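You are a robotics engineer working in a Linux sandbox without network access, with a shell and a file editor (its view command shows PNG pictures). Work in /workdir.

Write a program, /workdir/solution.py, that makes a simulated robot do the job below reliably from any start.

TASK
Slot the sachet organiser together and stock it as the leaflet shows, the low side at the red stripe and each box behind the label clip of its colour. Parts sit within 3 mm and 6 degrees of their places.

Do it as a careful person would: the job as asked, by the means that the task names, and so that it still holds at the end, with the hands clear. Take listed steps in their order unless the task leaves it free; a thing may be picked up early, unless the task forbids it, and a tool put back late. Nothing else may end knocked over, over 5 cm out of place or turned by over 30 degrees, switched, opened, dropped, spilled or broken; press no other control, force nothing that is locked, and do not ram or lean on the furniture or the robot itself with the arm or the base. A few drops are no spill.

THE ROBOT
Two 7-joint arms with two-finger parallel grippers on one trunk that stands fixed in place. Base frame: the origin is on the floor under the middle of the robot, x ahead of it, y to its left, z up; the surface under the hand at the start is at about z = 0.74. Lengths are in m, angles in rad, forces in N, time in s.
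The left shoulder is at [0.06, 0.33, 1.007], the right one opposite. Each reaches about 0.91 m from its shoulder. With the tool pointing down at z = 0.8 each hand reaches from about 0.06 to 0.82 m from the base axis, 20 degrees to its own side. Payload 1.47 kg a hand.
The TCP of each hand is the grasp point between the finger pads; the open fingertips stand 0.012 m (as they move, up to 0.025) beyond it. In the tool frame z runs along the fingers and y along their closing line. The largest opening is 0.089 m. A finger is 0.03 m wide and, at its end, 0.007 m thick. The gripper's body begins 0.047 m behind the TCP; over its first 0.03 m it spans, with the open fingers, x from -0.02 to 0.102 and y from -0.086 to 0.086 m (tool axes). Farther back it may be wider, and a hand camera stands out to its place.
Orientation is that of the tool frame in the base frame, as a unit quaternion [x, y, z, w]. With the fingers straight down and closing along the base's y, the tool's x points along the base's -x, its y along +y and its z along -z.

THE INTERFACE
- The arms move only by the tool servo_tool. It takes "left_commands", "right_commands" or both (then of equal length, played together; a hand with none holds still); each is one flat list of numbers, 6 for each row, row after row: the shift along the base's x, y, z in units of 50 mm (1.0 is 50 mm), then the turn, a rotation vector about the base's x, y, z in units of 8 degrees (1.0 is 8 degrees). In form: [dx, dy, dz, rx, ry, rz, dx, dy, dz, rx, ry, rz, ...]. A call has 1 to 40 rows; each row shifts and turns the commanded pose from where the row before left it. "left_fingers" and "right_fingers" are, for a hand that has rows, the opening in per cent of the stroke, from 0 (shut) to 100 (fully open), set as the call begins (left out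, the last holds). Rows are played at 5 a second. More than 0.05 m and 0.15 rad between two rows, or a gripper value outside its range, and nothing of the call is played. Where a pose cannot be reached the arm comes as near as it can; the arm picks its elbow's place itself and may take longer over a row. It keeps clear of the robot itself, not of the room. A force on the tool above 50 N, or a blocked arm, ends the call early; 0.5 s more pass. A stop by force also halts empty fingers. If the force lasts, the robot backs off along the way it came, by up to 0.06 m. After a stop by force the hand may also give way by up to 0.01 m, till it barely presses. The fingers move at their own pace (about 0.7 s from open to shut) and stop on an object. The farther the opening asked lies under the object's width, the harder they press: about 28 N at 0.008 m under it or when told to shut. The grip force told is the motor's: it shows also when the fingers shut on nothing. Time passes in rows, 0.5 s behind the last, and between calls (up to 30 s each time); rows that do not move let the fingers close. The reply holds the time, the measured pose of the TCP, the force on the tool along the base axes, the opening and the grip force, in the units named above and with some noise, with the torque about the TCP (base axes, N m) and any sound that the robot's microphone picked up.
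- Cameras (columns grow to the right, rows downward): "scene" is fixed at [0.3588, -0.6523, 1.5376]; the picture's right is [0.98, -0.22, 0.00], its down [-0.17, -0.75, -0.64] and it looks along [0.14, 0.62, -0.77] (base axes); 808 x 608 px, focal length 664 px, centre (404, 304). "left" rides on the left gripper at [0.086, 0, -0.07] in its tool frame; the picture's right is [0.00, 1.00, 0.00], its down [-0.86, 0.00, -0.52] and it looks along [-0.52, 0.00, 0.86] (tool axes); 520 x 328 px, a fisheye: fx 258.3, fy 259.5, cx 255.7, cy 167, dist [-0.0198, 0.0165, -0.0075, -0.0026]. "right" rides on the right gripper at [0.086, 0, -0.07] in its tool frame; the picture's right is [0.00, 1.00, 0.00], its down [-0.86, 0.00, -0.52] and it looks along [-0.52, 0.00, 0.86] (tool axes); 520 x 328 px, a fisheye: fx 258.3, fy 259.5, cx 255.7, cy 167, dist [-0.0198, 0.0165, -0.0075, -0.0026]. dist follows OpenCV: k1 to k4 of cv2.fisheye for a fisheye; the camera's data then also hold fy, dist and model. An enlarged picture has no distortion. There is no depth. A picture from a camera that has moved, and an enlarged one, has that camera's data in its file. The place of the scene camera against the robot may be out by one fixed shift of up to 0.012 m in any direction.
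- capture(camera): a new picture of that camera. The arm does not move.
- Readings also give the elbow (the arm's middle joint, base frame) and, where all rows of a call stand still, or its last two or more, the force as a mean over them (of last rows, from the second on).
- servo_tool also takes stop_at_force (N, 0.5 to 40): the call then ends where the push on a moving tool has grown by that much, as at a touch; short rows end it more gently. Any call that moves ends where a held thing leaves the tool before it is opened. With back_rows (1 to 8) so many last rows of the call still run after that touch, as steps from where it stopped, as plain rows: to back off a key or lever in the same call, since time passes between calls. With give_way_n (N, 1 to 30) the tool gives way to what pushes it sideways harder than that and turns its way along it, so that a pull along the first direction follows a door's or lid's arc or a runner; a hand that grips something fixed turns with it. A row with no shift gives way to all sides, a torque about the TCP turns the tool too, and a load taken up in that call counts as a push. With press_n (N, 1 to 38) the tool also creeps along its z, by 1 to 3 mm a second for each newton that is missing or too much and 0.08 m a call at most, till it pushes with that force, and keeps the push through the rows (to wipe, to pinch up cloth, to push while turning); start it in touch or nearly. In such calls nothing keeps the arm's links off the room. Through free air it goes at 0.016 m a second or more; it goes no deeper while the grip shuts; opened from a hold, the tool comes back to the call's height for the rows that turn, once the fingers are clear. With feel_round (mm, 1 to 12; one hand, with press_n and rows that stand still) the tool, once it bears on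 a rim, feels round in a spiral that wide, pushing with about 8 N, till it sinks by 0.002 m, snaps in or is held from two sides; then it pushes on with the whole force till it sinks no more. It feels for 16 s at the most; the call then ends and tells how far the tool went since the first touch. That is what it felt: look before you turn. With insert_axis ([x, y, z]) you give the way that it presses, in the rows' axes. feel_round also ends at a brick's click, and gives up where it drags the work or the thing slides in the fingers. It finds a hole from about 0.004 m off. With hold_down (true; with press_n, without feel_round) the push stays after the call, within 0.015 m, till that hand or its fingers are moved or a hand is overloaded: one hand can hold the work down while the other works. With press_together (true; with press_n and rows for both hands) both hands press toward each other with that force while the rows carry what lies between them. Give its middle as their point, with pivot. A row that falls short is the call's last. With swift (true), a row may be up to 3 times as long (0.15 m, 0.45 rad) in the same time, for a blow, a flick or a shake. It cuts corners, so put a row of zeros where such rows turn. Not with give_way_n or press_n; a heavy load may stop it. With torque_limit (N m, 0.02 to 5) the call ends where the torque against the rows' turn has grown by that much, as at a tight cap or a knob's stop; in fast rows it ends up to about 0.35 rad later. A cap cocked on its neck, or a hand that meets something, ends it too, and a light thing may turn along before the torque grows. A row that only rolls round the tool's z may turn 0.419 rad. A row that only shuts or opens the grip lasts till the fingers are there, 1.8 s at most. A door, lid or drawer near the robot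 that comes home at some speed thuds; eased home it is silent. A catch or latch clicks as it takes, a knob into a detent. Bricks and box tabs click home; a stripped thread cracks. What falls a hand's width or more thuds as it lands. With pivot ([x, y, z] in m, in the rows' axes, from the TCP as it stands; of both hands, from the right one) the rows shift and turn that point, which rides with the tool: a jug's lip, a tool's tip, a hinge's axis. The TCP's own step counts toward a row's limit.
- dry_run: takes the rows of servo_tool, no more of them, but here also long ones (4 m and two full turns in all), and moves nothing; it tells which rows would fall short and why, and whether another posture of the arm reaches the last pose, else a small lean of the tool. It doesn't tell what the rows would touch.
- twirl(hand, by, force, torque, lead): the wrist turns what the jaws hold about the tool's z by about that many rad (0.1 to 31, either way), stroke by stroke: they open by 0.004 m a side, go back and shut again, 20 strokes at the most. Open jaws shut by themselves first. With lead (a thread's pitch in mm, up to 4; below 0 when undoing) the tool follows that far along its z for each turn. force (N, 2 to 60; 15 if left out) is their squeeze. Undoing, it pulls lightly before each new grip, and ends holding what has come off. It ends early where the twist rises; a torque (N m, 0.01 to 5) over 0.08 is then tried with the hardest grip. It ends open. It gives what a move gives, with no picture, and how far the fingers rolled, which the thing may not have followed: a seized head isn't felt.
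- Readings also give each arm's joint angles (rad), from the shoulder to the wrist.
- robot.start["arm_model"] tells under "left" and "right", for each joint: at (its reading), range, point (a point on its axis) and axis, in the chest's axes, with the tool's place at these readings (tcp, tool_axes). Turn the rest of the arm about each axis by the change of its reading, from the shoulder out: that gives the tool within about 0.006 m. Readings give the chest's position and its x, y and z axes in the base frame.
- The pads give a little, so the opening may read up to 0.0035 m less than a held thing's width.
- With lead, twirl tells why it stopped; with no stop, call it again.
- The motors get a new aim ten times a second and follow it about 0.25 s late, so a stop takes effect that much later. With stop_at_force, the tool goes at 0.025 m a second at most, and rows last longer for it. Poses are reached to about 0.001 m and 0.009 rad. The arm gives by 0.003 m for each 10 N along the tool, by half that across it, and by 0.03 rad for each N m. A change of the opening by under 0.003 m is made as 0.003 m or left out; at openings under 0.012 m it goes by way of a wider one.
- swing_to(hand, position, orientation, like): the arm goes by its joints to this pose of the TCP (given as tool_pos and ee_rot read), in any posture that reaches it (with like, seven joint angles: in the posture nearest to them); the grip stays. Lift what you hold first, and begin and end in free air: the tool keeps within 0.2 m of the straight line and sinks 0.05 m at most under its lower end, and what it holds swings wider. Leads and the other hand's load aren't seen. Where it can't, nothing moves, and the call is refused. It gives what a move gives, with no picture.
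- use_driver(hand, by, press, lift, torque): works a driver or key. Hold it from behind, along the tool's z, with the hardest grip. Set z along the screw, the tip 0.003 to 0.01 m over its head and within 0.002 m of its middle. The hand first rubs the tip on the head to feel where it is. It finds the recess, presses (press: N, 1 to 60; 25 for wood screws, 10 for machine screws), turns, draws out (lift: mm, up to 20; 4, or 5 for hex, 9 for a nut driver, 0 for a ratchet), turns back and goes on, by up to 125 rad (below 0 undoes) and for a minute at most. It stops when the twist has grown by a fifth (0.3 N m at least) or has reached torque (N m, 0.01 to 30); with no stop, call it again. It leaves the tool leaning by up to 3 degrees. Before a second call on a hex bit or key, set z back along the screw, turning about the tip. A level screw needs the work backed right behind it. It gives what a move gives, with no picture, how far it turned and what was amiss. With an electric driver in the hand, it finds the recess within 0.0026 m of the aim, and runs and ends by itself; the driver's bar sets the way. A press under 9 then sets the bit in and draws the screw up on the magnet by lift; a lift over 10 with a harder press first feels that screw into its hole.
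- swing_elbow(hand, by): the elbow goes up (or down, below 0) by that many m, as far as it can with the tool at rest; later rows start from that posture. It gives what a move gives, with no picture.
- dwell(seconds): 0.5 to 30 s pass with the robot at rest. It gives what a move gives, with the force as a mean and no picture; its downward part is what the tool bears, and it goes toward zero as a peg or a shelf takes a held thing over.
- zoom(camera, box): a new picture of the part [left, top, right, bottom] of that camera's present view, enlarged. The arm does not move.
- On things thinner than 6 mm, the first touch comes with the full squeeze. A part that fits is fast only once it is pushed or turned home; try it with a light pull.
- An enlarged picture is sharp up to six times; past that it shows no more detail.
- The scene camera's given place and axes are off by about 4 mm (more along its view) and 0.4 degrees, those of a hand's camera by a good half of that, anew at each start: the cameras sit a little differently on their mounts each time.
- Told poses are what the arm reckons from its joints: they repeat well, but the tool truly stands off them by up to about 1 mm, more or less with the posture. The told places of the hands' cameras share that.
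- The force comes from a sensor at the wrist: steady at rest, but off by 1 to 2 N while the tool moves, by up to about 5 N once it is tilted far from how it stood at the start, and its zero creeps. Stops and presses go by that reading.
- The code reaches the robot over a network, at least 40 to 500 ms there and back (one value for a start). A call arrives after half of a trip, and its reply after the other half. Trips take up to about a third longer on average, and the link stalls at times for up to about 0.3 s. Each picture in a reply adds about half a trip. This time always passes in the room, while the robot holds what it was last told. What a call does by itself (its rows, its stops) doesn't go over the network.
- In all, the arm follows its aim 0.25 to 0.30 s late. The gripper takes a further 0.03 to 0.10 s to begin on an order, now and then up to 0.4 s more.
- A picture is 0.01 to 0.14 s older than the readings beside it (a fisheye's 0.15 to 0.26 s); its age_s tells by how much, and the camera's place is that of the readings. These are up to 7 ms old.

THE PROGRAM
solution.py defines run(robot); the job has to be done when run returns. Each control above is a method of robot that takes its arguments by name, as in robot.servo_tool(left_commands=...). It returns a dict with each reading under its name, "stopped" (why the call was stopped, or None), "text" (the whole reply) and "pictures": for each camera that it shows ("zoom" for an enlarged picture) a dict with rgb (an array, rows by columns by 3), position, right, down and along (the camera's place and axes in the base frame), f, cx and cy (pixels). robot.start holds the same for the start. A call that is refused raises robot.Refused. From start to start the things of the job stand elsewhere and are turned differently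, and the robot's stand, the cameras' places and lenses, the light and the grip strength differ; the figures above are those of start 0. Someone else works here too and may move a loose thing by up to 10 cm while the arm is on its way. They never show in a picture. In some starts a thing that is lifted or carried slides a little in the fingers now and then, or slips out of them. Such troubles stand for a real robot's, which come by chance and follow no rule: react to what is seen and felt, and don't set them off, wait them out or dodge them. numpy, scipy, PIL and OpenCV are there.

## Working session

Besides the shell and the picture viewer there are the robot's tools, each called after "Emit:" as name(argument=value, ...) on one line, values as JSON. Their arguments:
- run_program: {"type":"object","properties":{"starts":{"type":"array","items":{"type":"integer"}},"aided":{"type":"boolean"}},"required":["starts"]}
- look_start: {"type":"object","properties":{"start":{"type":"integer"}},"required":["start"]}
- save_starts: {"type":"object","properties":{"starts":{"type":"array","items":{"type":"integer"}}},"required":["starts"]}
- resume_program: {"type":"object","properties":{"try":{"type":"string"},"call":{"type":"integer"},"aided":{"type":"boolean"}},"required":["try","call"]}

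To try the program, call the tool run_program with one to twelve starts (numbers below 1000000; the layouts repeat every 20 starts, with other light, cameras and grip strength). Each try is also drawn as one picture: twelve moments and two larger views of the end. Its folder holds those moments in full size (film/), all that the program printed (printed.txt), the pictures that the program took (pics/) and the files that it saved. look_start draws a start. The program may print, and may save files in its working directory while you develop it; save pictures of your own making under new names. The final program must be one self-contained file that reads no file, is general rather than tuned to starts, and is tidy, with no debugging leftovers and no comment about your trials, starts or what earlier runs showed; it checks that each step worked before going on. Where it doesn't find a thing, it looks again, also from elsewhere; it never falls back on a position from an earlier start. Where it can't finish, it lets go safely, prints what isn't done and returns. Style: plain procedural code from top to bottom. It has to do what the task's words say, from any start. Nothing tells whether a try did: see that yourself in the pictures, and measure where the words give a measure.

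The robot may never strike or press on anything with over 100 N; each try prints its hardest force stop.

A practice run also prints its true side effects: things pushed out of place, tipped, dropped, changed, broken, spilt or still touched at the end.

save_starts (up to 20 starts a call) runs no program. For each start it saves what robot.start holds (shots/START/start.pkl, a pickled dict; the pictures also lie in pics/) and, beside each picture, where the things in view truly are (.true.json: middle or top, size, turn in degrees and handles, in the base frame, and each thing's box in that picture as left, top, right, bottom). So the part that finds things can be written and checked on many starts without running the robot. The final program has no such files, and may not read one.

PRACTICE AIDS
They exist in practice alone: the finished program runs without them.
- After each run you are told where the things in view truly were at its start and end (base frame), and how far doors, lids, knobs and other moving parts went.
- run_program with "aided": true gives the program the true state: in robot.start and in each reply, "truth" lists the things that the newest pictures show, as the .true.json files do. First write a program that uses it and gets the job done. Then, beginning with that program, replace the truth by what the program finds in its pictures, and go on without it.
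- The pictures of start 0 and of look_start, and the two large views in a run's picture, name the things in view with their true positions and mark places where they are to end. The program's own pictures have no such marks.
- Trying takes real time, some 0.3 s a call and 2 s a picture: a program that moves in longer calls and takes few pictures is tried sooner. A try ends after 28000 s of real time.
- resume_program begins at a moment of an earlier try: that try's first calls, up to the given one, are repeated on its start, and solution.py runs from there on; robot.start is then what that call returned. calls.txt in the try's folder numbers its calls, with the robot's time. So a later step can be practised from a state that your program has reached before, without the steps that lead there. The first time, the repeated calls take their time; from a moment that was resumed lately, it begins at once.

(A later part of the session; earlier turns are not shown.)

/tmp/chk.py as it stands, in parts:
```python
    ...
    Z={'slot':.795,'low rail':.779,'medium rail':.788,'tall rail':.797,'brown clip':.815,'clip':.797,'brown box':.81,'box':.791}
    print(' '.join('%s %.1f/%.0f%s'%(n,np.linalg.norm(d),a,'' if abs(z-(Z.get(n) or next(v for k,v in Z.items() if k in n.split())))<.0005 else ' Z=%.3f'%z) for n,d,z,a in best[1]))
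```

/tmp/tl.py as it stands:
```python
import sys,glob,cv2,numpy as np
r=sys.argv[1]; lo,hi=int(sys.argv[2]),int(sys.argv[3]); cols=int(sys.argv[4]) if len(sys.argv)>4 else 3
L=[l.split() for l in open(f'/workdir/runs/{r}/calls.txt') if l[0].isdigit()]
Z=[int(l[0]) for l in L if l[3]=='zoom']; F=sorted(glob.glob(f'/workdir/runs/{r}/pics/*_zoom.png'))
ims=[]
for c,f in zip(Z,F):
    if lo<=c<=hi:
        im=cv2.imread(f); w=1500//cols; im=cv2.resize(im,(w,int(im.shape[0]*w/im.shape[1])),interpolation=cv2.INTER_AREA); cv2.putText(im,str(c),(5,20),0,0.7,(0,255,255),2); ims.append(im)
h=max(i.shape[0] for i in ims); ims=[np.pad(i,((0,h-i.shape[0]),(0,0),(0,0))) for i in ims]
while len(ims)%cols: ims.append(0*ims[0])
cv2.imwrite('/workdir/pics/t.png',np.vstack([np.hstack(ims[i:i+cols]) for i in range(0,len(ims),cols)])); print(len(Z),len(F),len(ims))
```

View /workdir/runs/038_start313/film.png

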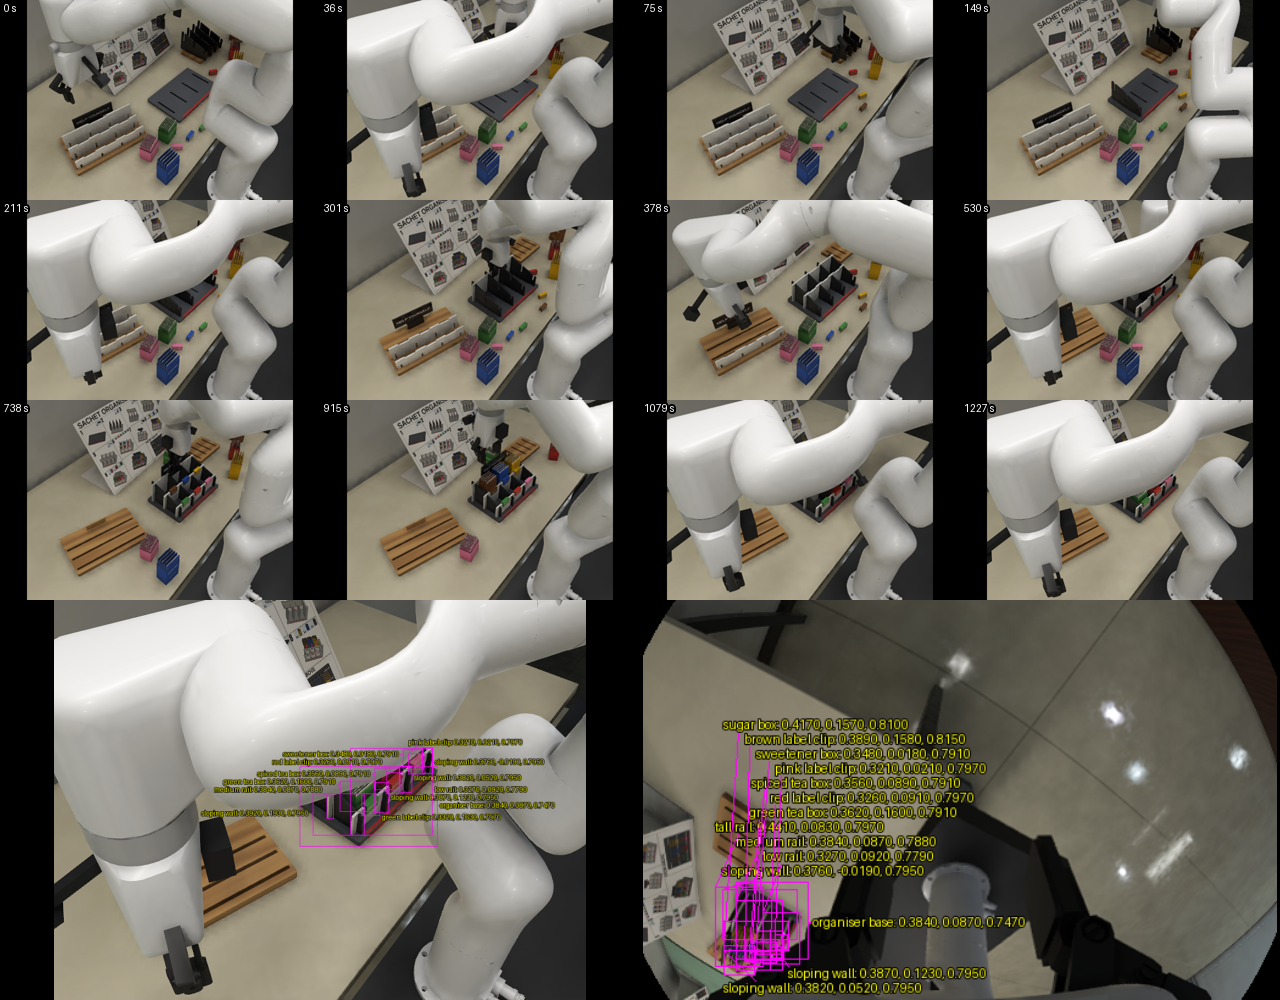

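```bash
cd /workdir; export OMP_NUM_THREADS=1; sed -i "s|'%s %.1f/%.0f%s'%(n,np.linalg.norm(d),a,|'%s %.1f(%.1f,%.1f)/%.0f%s'%(n,np.linalg.norm(d),*d,a,|" /tmp/chk.py; python3 /tmp/chk.py <<'EOF'
organiser base middle [0.681, 0.03, 0.747], turned 74.0 degrees; sloping wall middle [0.71, 0.133, 0.795], turned 74.0 degrees; sloping wall middle [0.691, 0.065, 0.795], turned 74.0 degrees; sloping wall middle [0.653, -0.072, 0.795], turned 74.0 degrees; sloping wall middle [0.672, -0.004, 0.795], turned 74.0 degrees; low rail middle [0.737, 0.016, 0.779], turned 74.0 degrees; medium rail middle [0.682, 0.031, 0.788], turned 74.0 degrees; tall rail middle [0.627, 0.046, 0.797], turned 74.0 degrees; green label clip middle [0.718, -0.052, 0.797], turned 74.0 degrees; green tea box middle [0.69, -0.045, 0.791], turned 76.0 degrees; red label clip middle [0.737, 0.016, 0.797], turned 74.0 degrees; spiced tea box middle [0.71, 0.024, 0.791], turned -105.0 degrees; pink label clip middle [0.756, 0.085, 0.797], turned -106.0 degrees; sweetener box middle [0.73, 0.09, 0.791], turned -105.0 degrees; brown label clip middle [0.663, -0.037, 0.815], turned -105.0 degrees; sugar box middle [0.637, -0.03, 0.81], turned -105.0 degrees
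EOF
cat > /tmp/last.py <<'EOF'
import sys,glob,cv2,numpy as np
rows=[]
for r in sys.argv[1:]:
    F=sorted(glob.glob(f'/workdir/runs/{r}/pics/*_zoom.png'))[-3:]
    ims=[cv2.imread(f) for f in F]; rows.append(np.hstack([cv2.resize(i,(600,int(i.shape[0]*600/i.shape[1])),interpolation=cv2.INTER_AREA) for i in ims]))
cv2.imwrite('/workdir/pics/t.png',np.vstack(rows))
EOF
python3 /tmp/last.py 038_start313 038_start332; cat dev/replay.py
```

```text
slot 4 0.7(0.5,-0.4)/0 slot 3 0.9(0.9,-0.3)/0 slot 1 0.8(0.7,-0.3)/0 slot 2 0.5(0.3,-0.4)/0 low rail 1.6(1.5,-0.7)/0 medium rail 1.4(1.2,-0.7)/0 tall rail 1.2(1.0,-0.7)/0 green clip 2.0(1.9,-0.6)/0 green box 1.2(1.1,-0.2)/2 red clip 1.6(1.5,-0.7)/0 red box 2.2(2.0,-1.0)/1 pink clip 2.1(2.0,-0.6)/0 pink box 2.7(-0.1,-2.7)/1 brown clip 1.7(1.6,-0.6)/1 brown box 2.6(1.4,-2.1)/1
import sys,glob,json,pickle,time; sys.path.insert(0,'/workdir/dev')
from PIL import Image
exec(''.join(open(f'/workdir/dev/{p}.py').read() for p in ('p1_shapes','p2_arms','p3_plans','p4_vision','p4b_fallen','p5_job','truth')))
def cam(p):
    T=np.eye(4); T[:3]=np.column_stack([p[k] for k in ('right','down','along','position')]); return T
def tp(r,h):
    T=shift(*r[h+'_tool_pos']); T[:3,:3]=Rotation.from_quat(r[h+'_ee_rot']).as_matrix(); return T
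class Mock:
    class Refused(Exception): pass
    def __init__(s,run):
        s.run=run; s.start=pickle.load(open('/workdir/shots/%s/start.pkl'%run.split('start')[1],'rb'))
        s.L=[l.split() for l in open(f'/workdir/runs/{run}/calls.txt') if l[0].isdigit()]
        Z=[int(l[0]) for l in s.L if l[3]=='zoom']; s.F=dict(zip(Z,sorted(glob.glob(f'/workdir/runs/{run}/pics/*_zoom.png'))))
        s.pose={h:tp(s.start,h) for h in HANDS}; s.K={h:inverse(s.pose[h])@cam(s.start['pictures'][h]) for h in HANDS}; s.w={h:0.089 for h in HANDS}; s.n=0
    def pic(s,n):
        p=json.load(open(s.F[n][:-3]+'json')); p['rgb']=np.array(Image.open(s.F[n]).convert('RGB')); return p
    def view(s,n,hand,w):
        p=s.pic(n); v=as_view(hand,p,cam(p)@inverse(s.K[hand]),w); v.rgb=p['rgb']; v.n=n; return v
    def reply(s,kind,h):
        s.n+=1; assert s.L[s.n-1][3]==kind,(s.n,kind)
        if s.n+1 in s.F:
            T=cam(s.pic(s.n+1))@inverse(s.K[h])
            if distance(T,s.pose[h])<0.01: s.pose[h]=T
            else: print('off',s.n,distance(T,s.pose[h]))
        r={'stopped':None}
        for h in HANDS: r[h+'_tool_pos']=s.pose[h][:3,3]; r[h+'_ee_rot']=Rotation.from_matrix(s.pose[h][:3,:3]).as_quat(); r[h+'_width']=s.w[h]
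        return r
    def swing_to(s,hand,position,orientation,like):
        s.pose[hand]=tp({'a_tool_pos':position,'a_ee_rot':orientation},'a'); return s.reply('swing_to',hand)
    def servo_tool(s,**k):
        h='left' if 'left_commands' in k else 'right'; T=s.pose[h].copy()
        for r in np.reshape(k[h+'_commands'],(-1,6)): T[:3,3]+=r[:3]*0.05; T[:3,:3]=turn(*r[3:]*8*DEG)[:3,:3]@T[:3,:3]
        s.pose[h]=T
        if h+'_fingers' in k: s.w[h]=k[h+'_fingers']*STROKE/100
        return s.reply('servo_tool',h)
    def zoom(s,camera,box):
        s.n+=1; return {'pictures':{'zoom':s.pic(s.n)}}
def bearings(run):
    f=f'/tmp/bear_{run}.pkl'; robot=Mock(run)
    job=SimpleNamespace(robot=robot,reply=robot.start,things=all_things(),hand='left',aims={},casts={},mounts={h:np.eye(4) for h in HANDS})
    job.aims={h:tool_pose(job,h) for h in HANDS}
    try:
        job.mounts,job.casts,T=pickle.load(open(f,'rb')); job.things={k:new_thing(k,*v) for k,v in T.items()}
    except FileNotFoundError:
        get_bearings(job); pickle.dump((job.mounts,job.casts,{k:(t.kind,t.pose,t.carrier) for k,t in job.things.items()}),open(f,'wb'))
    return job
def draw(job,view,members,others=(),k=1,img=None,c=(0,255,0)):
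    if img is None: img=cv2.resize(np.uint8(255*(view.rgb/255.)**0.6),None,fx=k,fy=k,interpolation=cv2.INTER_CUBIC)
    P=np.concatenate([apply(t.pose,t.model.points) for t in members]); P=P[in_sight(job,view,P,list(members)+list(others)+[view.gripper])]
    for u in (project(job,view,P)+0.5)*k: cv2.circle(img,(int(u[0]),int(u[1])),1,c,-1)
    return img
if __name__=='__main__':
    import cProfile,pstats
    pr=cProfile.Profile(); pr.enable(); job=bearings(sys.argv[1]); pr.disable()
    print({h:(difference(np.eye(4),job.mounts[h])/([MM]*3+[DEG]*3)).round(2) for h in HANDS})
    d=json.load(open('/workdir/shots/%s/pics/000_scene.true.json'%sys.argv[1].split('start')[1])); d=d if isinstance(d,list) else d.get('things',d)
    T=things_from_truth(d)
    for n,t in T.items():
        if t.kind!='wall': print(n,((job.things[n].pose-t.pose)[:3,3]/MM).round(1),end='; ')
    pstats.Stats(pr).sort_stats('tottime').print_stats(14)
```

View /workdir/pics/t.png

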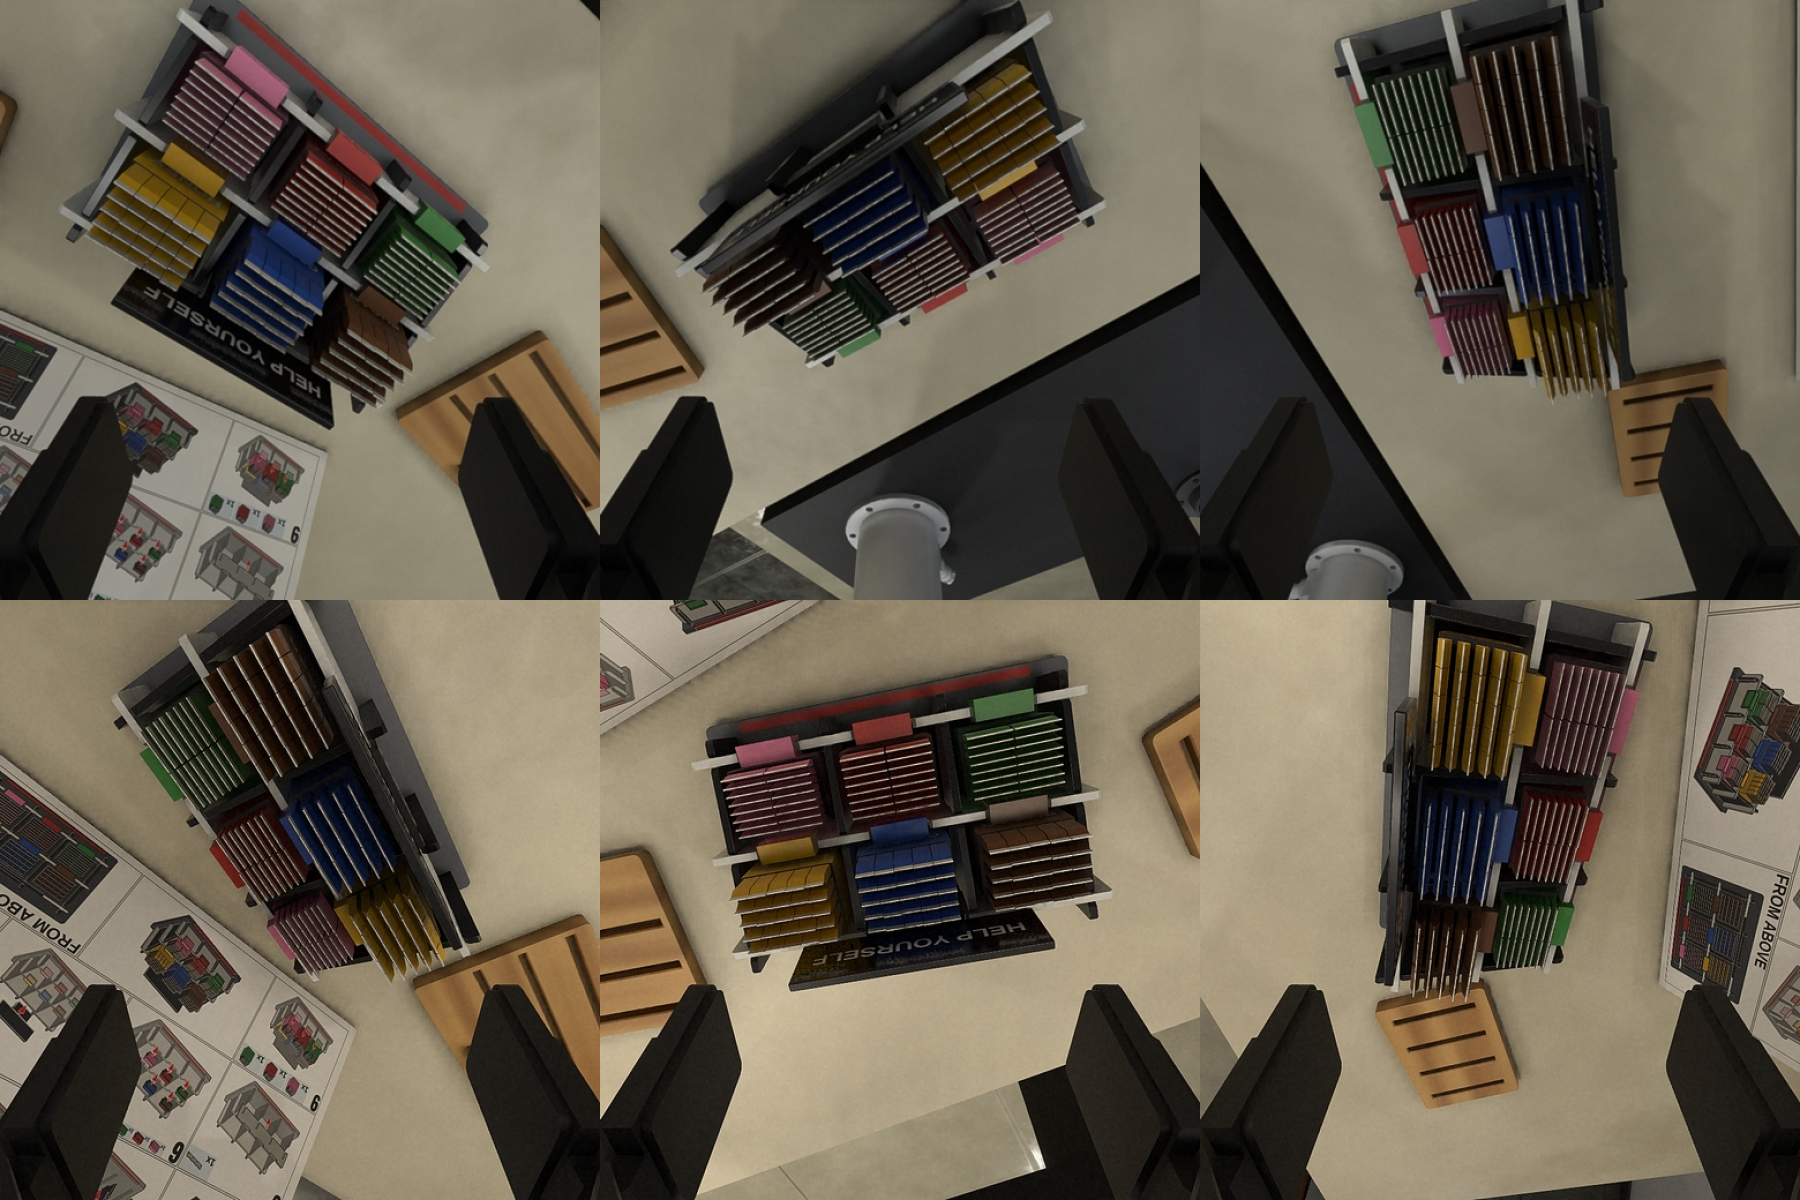

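Emit:
run_program(starts=[306,328])

```text
start 306: the program ran to its end; ended at 1039 s after 445 calls; force stops 0; side effects: none; picture: runs/039_start306/film.png
truly, at the start (base frame, m): organiser base middle [0.637, 0.033, 0.747], turned 172.0 degrees; sloping wall middle [0.621, -0.144, 0.797], turned -58.0 degrees; sloping wall middle [0.642, -0.178, 0.797], turned -58.0 degrees; sloping wall middle [0.663, -0.212, 0.797], turned -58.0 degrees; sloping wall middle [0.684, -0.246, 0.797], turned -58.0 degrees; low rail middle [0.633, 0.318, 0.769], turned -113.0 degrees; medium rail middle [0.67, 0.302, 0.778], turned -113.0 degrees; tall rail middle [0.706, 0.286, 0.787], turned -113.0 degrees; green label clip middle [0.426, 0.051, 0.751], turned -55.0 degrees; green tea box middle [0.477, 0.243, 0.777], turned 139.0 degrees; red label clip middle [0.529, -0.208, 0.751], turned -76.0 degrees; spiced tea box middle [0.496, -0.35, 0.777], turned 166.0 degrees; pink label clip middle [0.415, 0.125, 0.751], turned -71.0 degrees; sweetener box middle [0.51, 0.354, 0.777], turned -77.0 degrees; brown label clip middle [0.486, -0.113, 0.751], turned -77.0 degrees; sugar box middle [0.603, -0.503, 0.796], turned -22.0 degrees
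truly, at the end (base frame, m): organiser base middle [0.637, 0.033, 0.747], turned 172.0 degrees; sloping wall middle [0.743, 0.017, 0.795], turned 172.0 degrees; sloping wall middle [0.673, 0.027, 0.795], turned 172.0 degrees; sloping wall middle [0.532, 0.047, 0.795], turned 172.0 degrees; sloping wall middle [0.602, 0.037, 0.795], turned 172.0 degrees; low rail middle [0.646, 0.088, 0.779], turned 172.0 degrees; medium rail middle [0.637, 0.032, 0.788], turned -8.0 degrees; tall rail middle [0.63, -0.024, 0.797], turned 172.0 degrees; green label clip middle [0.717, 0.078, 0.797], turned -8.0 degrees; green tea box middle [0.712, 0.051, 0.791], turned 172.0 degrees; red label clip middle [0.646, 0.088, 0.797], turned -8.0 degrees; spiced tea box middle [0.642, 0.06, 0.791], turned -7.0 degrees; pink label clip middle [0.576, 0.098, 0.797], turned -8.0 degrees; sweetener box middle [0.572, 0.07, 0.791], turned -8.0 degrees; brown label clip middle [0.708, 0.022, 0.815], turned -8.0 degrees; sugar box middle [0.703, -0.008, 0.81], turned -7.0 degrees
The organiser is slotted together and stocked.

start 328: the program ran to its end; ended at 1456 s after 588 calls; force stops 0; side effects: none; picture: runs/039_start328/film.png
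truly, at the start (base frame, m): organiser base middle [0.576, -0.075, 0.747], turned -121.0 degrees; sloping wall middle [0.658, -0.286, 0.797], turned -71.0 degrees; sloping wall middle [0.671, -0.324, 0.797], turned -71.0 degrees; sloping wall middle [0.684, -0.361, 0.797], turned -71.0 degrees; sloping wall middle [0.697, -0.399, 0.797], turned -71.0 degrees; low rail middle [0.589, 0.277, 0.769], turned -103.0 degrees; medium rail middle [0.628, 0.268, 0.778], turned -103.0 degrees; tall rail middle [0.667, 0.259, 0.787], turned -103.0 degrees; green label clip middle [0.375, -0.102, 0.751], turned -113.0 degrees; green tea box middle [0.444, 0.179, 0.777], turned -90.0 degrees; red label clip middle [0.412, -0.217, 0.751], turned -76.0 degrees; spiced tea box middle [0.49, -0.395, 0.777], turned -93.0 degrees; pink label clip middle [0.387, 0.096, 0.751], turned -98.0 degrees; sweetener box middle [0.497, 0.317, 0.777], turned -98.0 degrees; brown label clip middle [0.415, -0.162, 0.751], turned -77.0 degrees; sugar box middle [0.587, -0.536, 0.796], turned 112.0 degrees
truly, at the end (base frame, m): organiser base middle [0.576, -0.075, 0.747], turned -121.0 degrees; sloping wall middle [0.521, -0.166, 0.795], turned -121.0 degrees; sloping wall middle [0.594, -0.045, 0.795], turned -121.0 degrees; sloping wall middle [0.557, -0.106, 0.795], turned -121.0 degrees; sloping wall middle [0.631, 0.016, 0.795], turned -121.0 degrees; low rail middle [0.527, -0.046, 0.779], turned -121.0 degrees; medium rail middle [0.576, -0.075, 0.788], turned -121.0 degrees; tall rail middle [0.625, -0.104, 0.797], turned -121.0 degrees; green label clip middle [0.563, 0.014, 0.797], turned 59.0 degrees; green tea box middle [0.589, 0.0, 0.791], turned -120.0 degrees; red label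 clip middle [0.527, -0.046, 0.797], turned 59.0 degrees; spiced tea box middle [0.55, -0.059, 0.791], turned 58.0 degrees; pink label clip middle [0.49, -0.107, 0.797], turned -121.0 degrees; sweetener box middle [0.516, -0.123, 0.791], turned -121.0 degrees; brown label clip middle [0.612, -0.014, 0.815], turned 59.0 degrees; sugar box middle [0.637, -0.028, 0.81], turned -120.0 degrees
The organiser is slotted together and stocked.
```

```bash
cd /workdir; export OMP_NUM_THREADS=1; python3 /tmp/chk.py <<'EOF'
organiser base middle [0.637, 0.033, 0.747], turned 172.0 degrees; sloping wall middle [0.743, 0.017, 0.795], turned 172.0 degrees; sloping wall middle [0.673, 0.027, 0.795], turned 172.0 degrees; sloping wall middle [0.532, 0.047, 0.795], turned 172.0 degrees; sloping wall middle [0.602, 0.037, 0.795], turned 172.0 degrees; low rail middle [0.646, 0.088, 0.779], turned 172.0 degrees; medium rail middle [0.637, 0.032, 0.788], turned -8.0 degrees; tall rail middle [0.63, -0.024, 0.797], turned 172.0 degrees; green label clip middle [0.717, 0.078, 0.797], turned -8.0 degrees; green tea box middle [0.712, 0.051, 0.791], turned 172.0 degrees; red label clip middle [0.646, 0.088, 0.797], turned -8.0 degrees; spiced tea box middle [0.642, 0.06, 0.791], turned -7.0 degrees; pink label clip middle [0.576, 0.098, 0.797], turned -8.0 degrees; sweetener box middle [0.572, 0.07, 0.791], turned -8.0 degrees; brown label clip middle [0.708, 0.022, 0.815], turned -8.0 degrees; sugar box middle [0.703, -0.008, 0.81], turned -7.0 degrees
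organiser base middle [0.576, -0.075, 0.747], turned -121.0 degrees; sloping wall middle [0.521, -0.166, 0.795], turned -121.0 degrees; sloping wall middle [0.594, -0.045, 0.795], turned -121.0 degrees; sloping wall middle [0.557, -0.106, 0.795], turned -121.0 degrees; sloping wall middle [0.631, 0.016, 0.795], turned -121.0 degrees; low rail middle [0.527, -0.046, 0.779], turned -121.0 degrees; medium rail middle [0.576, -0.075, 0.788], turned -121.0 degrees; tall rail middle [0.625, -0.104, 0.797], turned -121.0 degrees; green label clip middle [0.563, 0.014, 0.797], turned 59.0 degrees; green tea box middle [0.589, 0.0, 0.791], turned -120.0 degrees; red label clip middle [0.527, -0.046, 0.797], turned 59.0 degrees; spiced tea box middle [0.55, -0.059, 0.791], turned 58.0 degrees; pink label clip middle [0.49, -0.107, 0.797], turned -121.0 degrees; sweetener box middle [0.516, -0.123, 0.791], turned -121.0 degrees; brown label clip middle [0.612, -0.014, 0.815], turned 59.0 degrees; sugar box middle [0.637, -0.028, 0.81], turned -120.0 degrees
EOF
python3 /tmp/last.py 039_start306 039_start328; for r in 038_start313 038_start332 039_start306 039_start328; do grep -c zoom runs/$r/calls.txt; done; tail -5 runs/039_start328/calls.txt
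```

```text
slot 1 0.8(-0.7,0.3)/0 slot 2 1.2(-1.0,0.7)/0 slot 4 1.6(-0.6,1.5)/0 slot 3 1.2(-0.3,1.2)/0 low rail 1.5(-0.9,1.3)/0 medium rail 1.0(-0.1,1.0)/0 tall rail 1.5(-1.4,0.4)/0 green clip 1.8(-1.6,0.8)/0 green box 0.6(-0.6,-0.3)/0 red clip 1.5(-0.9,1.3)/0 red box 1.5(-1.0,1.1)/1 pink clip 2.0(-1.2,1.6)/0 pink box 1.9(-1.3,1.4)/0 brown clip 1.0(-0.8,0.5)/0 brown box 2.4(-0.3,2.4)/1
slot 4 0.5(-0.2,-0.5)/0 slot 2 0.5(0.5,0.0)/0 slot 3 0.9(0.9,-0.4)/0 slot 1 0.5(0.2,0.5)/0 low rail 0.3(0.3,0.1)/0 medium rail 0.0(0.0,0.0)/0 tall rail 0.3(-0.3,-0.1)/0 green clip 1.3(1.3,0.1)/0 green box 1.1(-0.0,1.1)/1 red clip 0.3(0.3,0.1)/0 red box 2.1(-0.4,-2.0)/-1 pink clip 0.7(0.6,-0.4)/0 pink box 1.9(1.0,1.7)/0 brown clip 0.5(0.2,-0.4)/0 brown box 0.7(-0.7,-0.3)/1
110
118
111
151
584 1444.8 s swing_to
585 1445.8 s servo_tool
586 1446.0 s zoom
587 1452.5 s servo_tool
588 1455.8 s swing_to
```

View /workdir/pics/t.png

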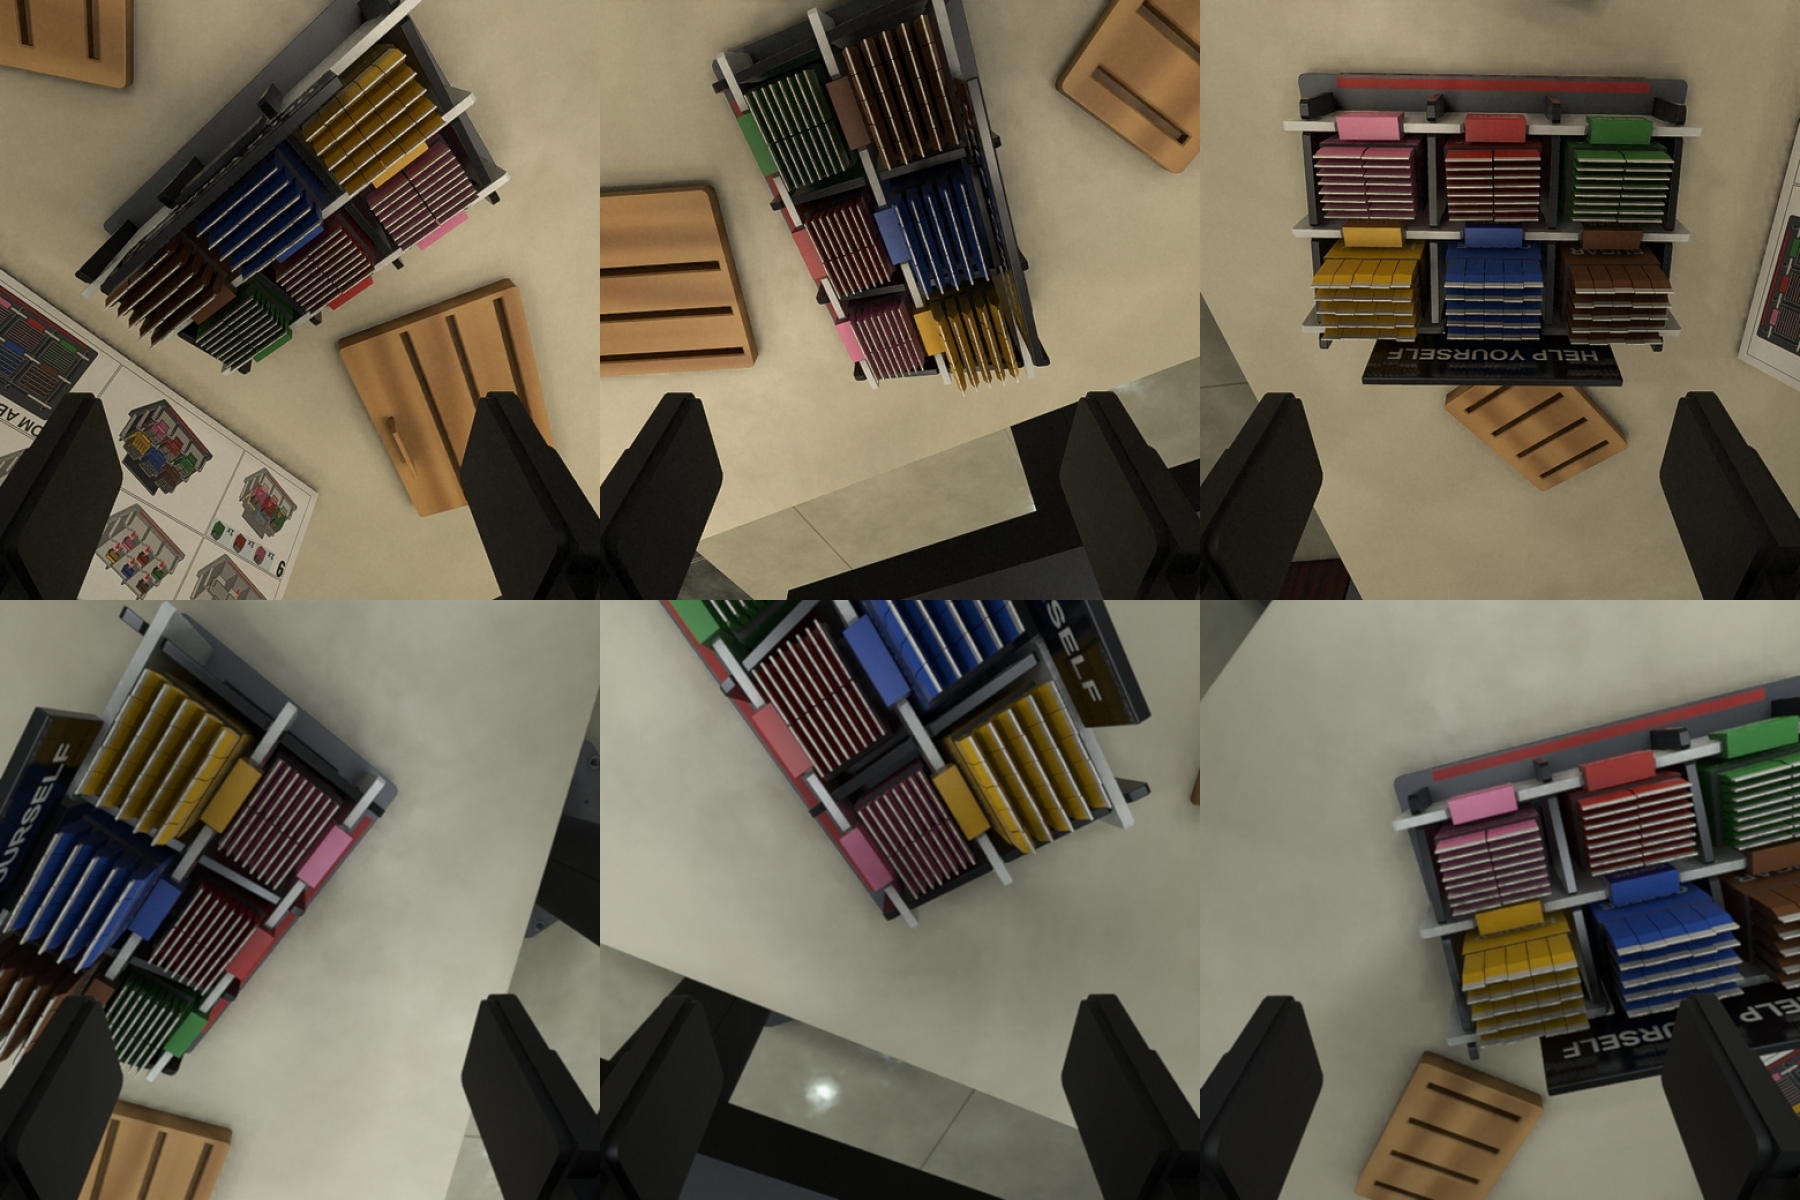

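View /workdir/runs/039_start328/film.png

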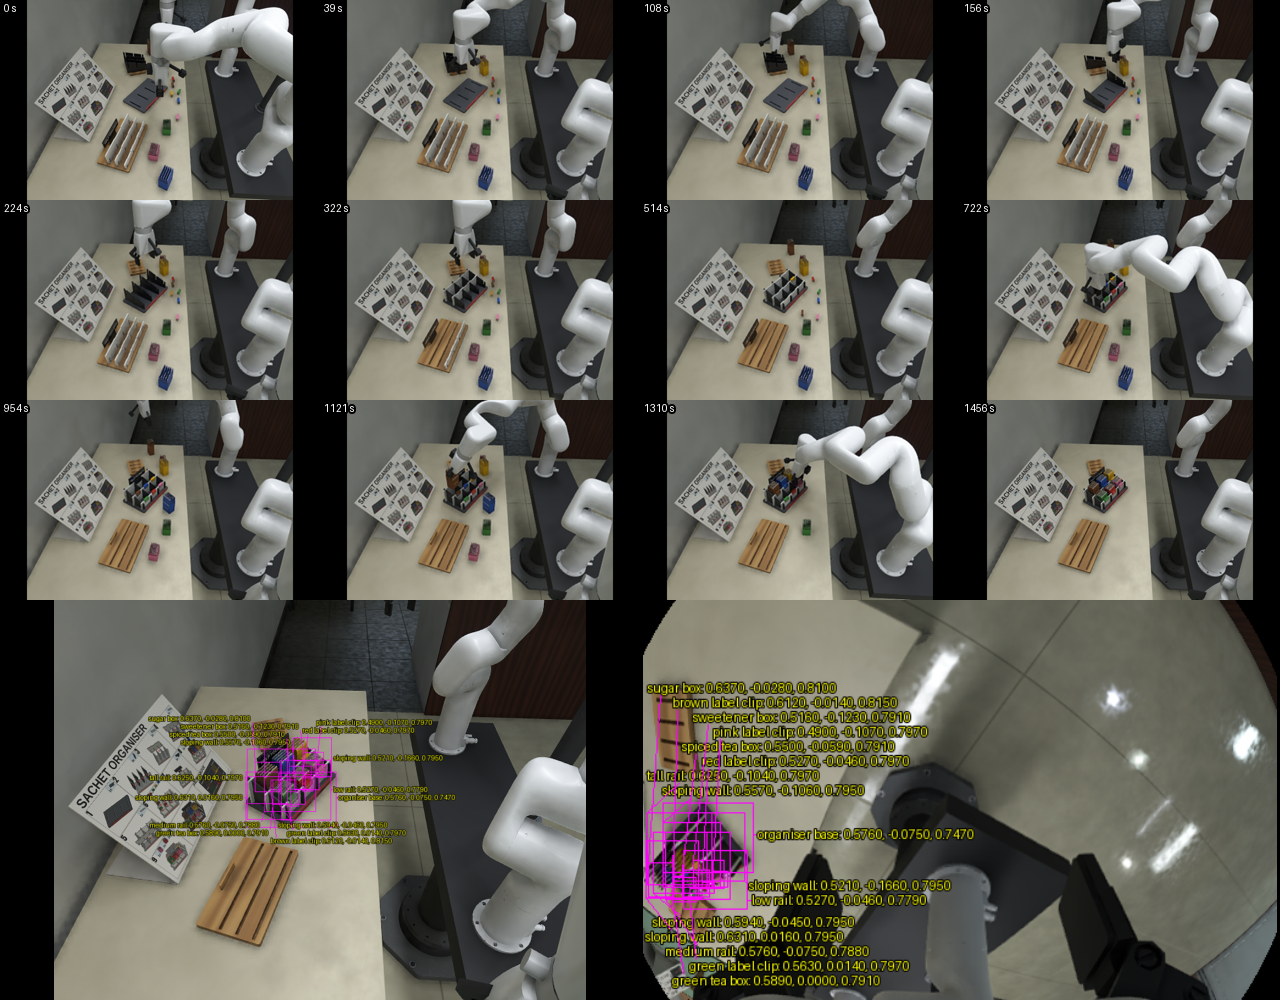

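```bash
cd /workdir; export OMP_NUM_THREADS=1; python3 /tmp/tl.py 039_start328 55 330 10; cp pics/t.png pics/t1.png; python3 /tmp/tl.py 039_start328 331 600 10; cat runs/039_start328/printed.txt; head -c 600 runs/039_start328/pics/*_zoom.json | head -20
```

```text
151 151 70
151 151 70
The organiser is slotted together and stocked.
==> runs/039_start328/pics/004_zoom.json <==
{"position": [0.4569, 0.4407, 1.2289], "right": [0.0037, -1.0, -0.0012], "down": [-0.983, -0.0034, -0.1836], "along": [0.1836, 0.0018, -0.983], "f": 362.0, "cx": 259.2, "cy": 258.9, "age_s": 0.189}
==> runs/039_start328/pics/006_zoom.json <==
{"position": [0.4896, 0.4411, 1.2188], "right": [0.0034, -1.0, 0.0018], "down": [-0.9922, -0.0031, 0.1244], "along": [-0.1244, -0.0022, -0.9923], "f": 362.0, "cx": 259.2, "cy": 258.9, "age_s": 0.172}
==> runs/039_start328/pics/008_zoom.json <==
{"position": [0.4895, 0.1304, 1.2178], "right": [-0.0039, -1.0, -0.0014], "down": [-0.992, 0.0036, 0.1259], "along": [-0.1259, 0.0019, -0.992], "f": 362.0, "cx": 259.2, "cy": 258.9, "age_s": 0.169}
==> runs/039_start328/pics/011_zoom.json <==
{"position": [0.4562, 0.13, 1.2283], "right": [-0.0033, -1.0, -0.0024], "down": [-0.9828, 0.0037, -0.1845], "along": [0.1845, 0.0018, -0.9828], "f": 362.0, "cx": 259.2, "cy": 258.9, "age_s": 0.185}
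==> runs/039_start328/pics/014_zoom.json <==
{"position": [0.4563, -0.4386, 1.2299], "right": [0.0001, -1.0, 0.0047], "down": [-0.9824, -0.0011, -0.1867], "along": [0.1867, -0.0046, -0.9824], "f": 362.0, "cx": 259.2, "cy": 258.9, "age_s": 0.188}
==> runs/039_start328/pics/017_zoom.json <==
{"position": [0.4888, -0.4398, 1.2192], "right": [0.0021, -1.0, -0.0034], "down": [-0.9926, -0.0025, 0.1212], "along": [-0.1212, 0.0031, -0.9926], "f": 362.0, "cx": 259.2, "cy": 258.9, "age_s": 0.194}
==> runs/039_start328/pics/019_zoom.json <==
{"position": [0.4899, -0.1293, 1.2187], "right": [-0.0041, -1.0, 0.0003], "down": [-0.9915, 0.0041, 0.1304], "along": [-0.1304, 0.0003, -0.9915], "f": 362.0, "cx": 259.2, "cy": 258.9, "age_s": 0.213}
==> runs/039_start328/pics/021_zoom.json <==
{"position": [0.4557, -0.1291, 1.2296], "right": [-0.0011, -1.0, 0.0025], "down": [-0.9825, 0.0006, -0.1861], "along": [0.1861, -0.0028, -0.9825], "f": 362.0, "cx": 259.2, "cy": 258.9, "age_s": 0.192}
==> runs/039_start328/pics/025_zoom.json <==
{"position": [0.5853, -0.168, 0.9948], "right": [-0.9935, -0.114, 0.0033], "down": [-0.096, 0.8512, 0.5159], "along": [-0.0616, 0.5123, -0.8567], "f": 393.3, "cx": 259.1, "cy": 274.3, "age_s": 0.208}
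==> runs/039_start328/pics/030_zoom.json <==
{"position": [0.6603, -0.0307, 0.9948], "right": [0.4447, -0.8956, 0.0017], "down": [-0.7655, -0.3791, 0.5199], "along": [-0.465, -0.2326, -0.8542], "f": 393.3, "cx": 259.1, "cy": 274.3, "age_s": 0.213}
```

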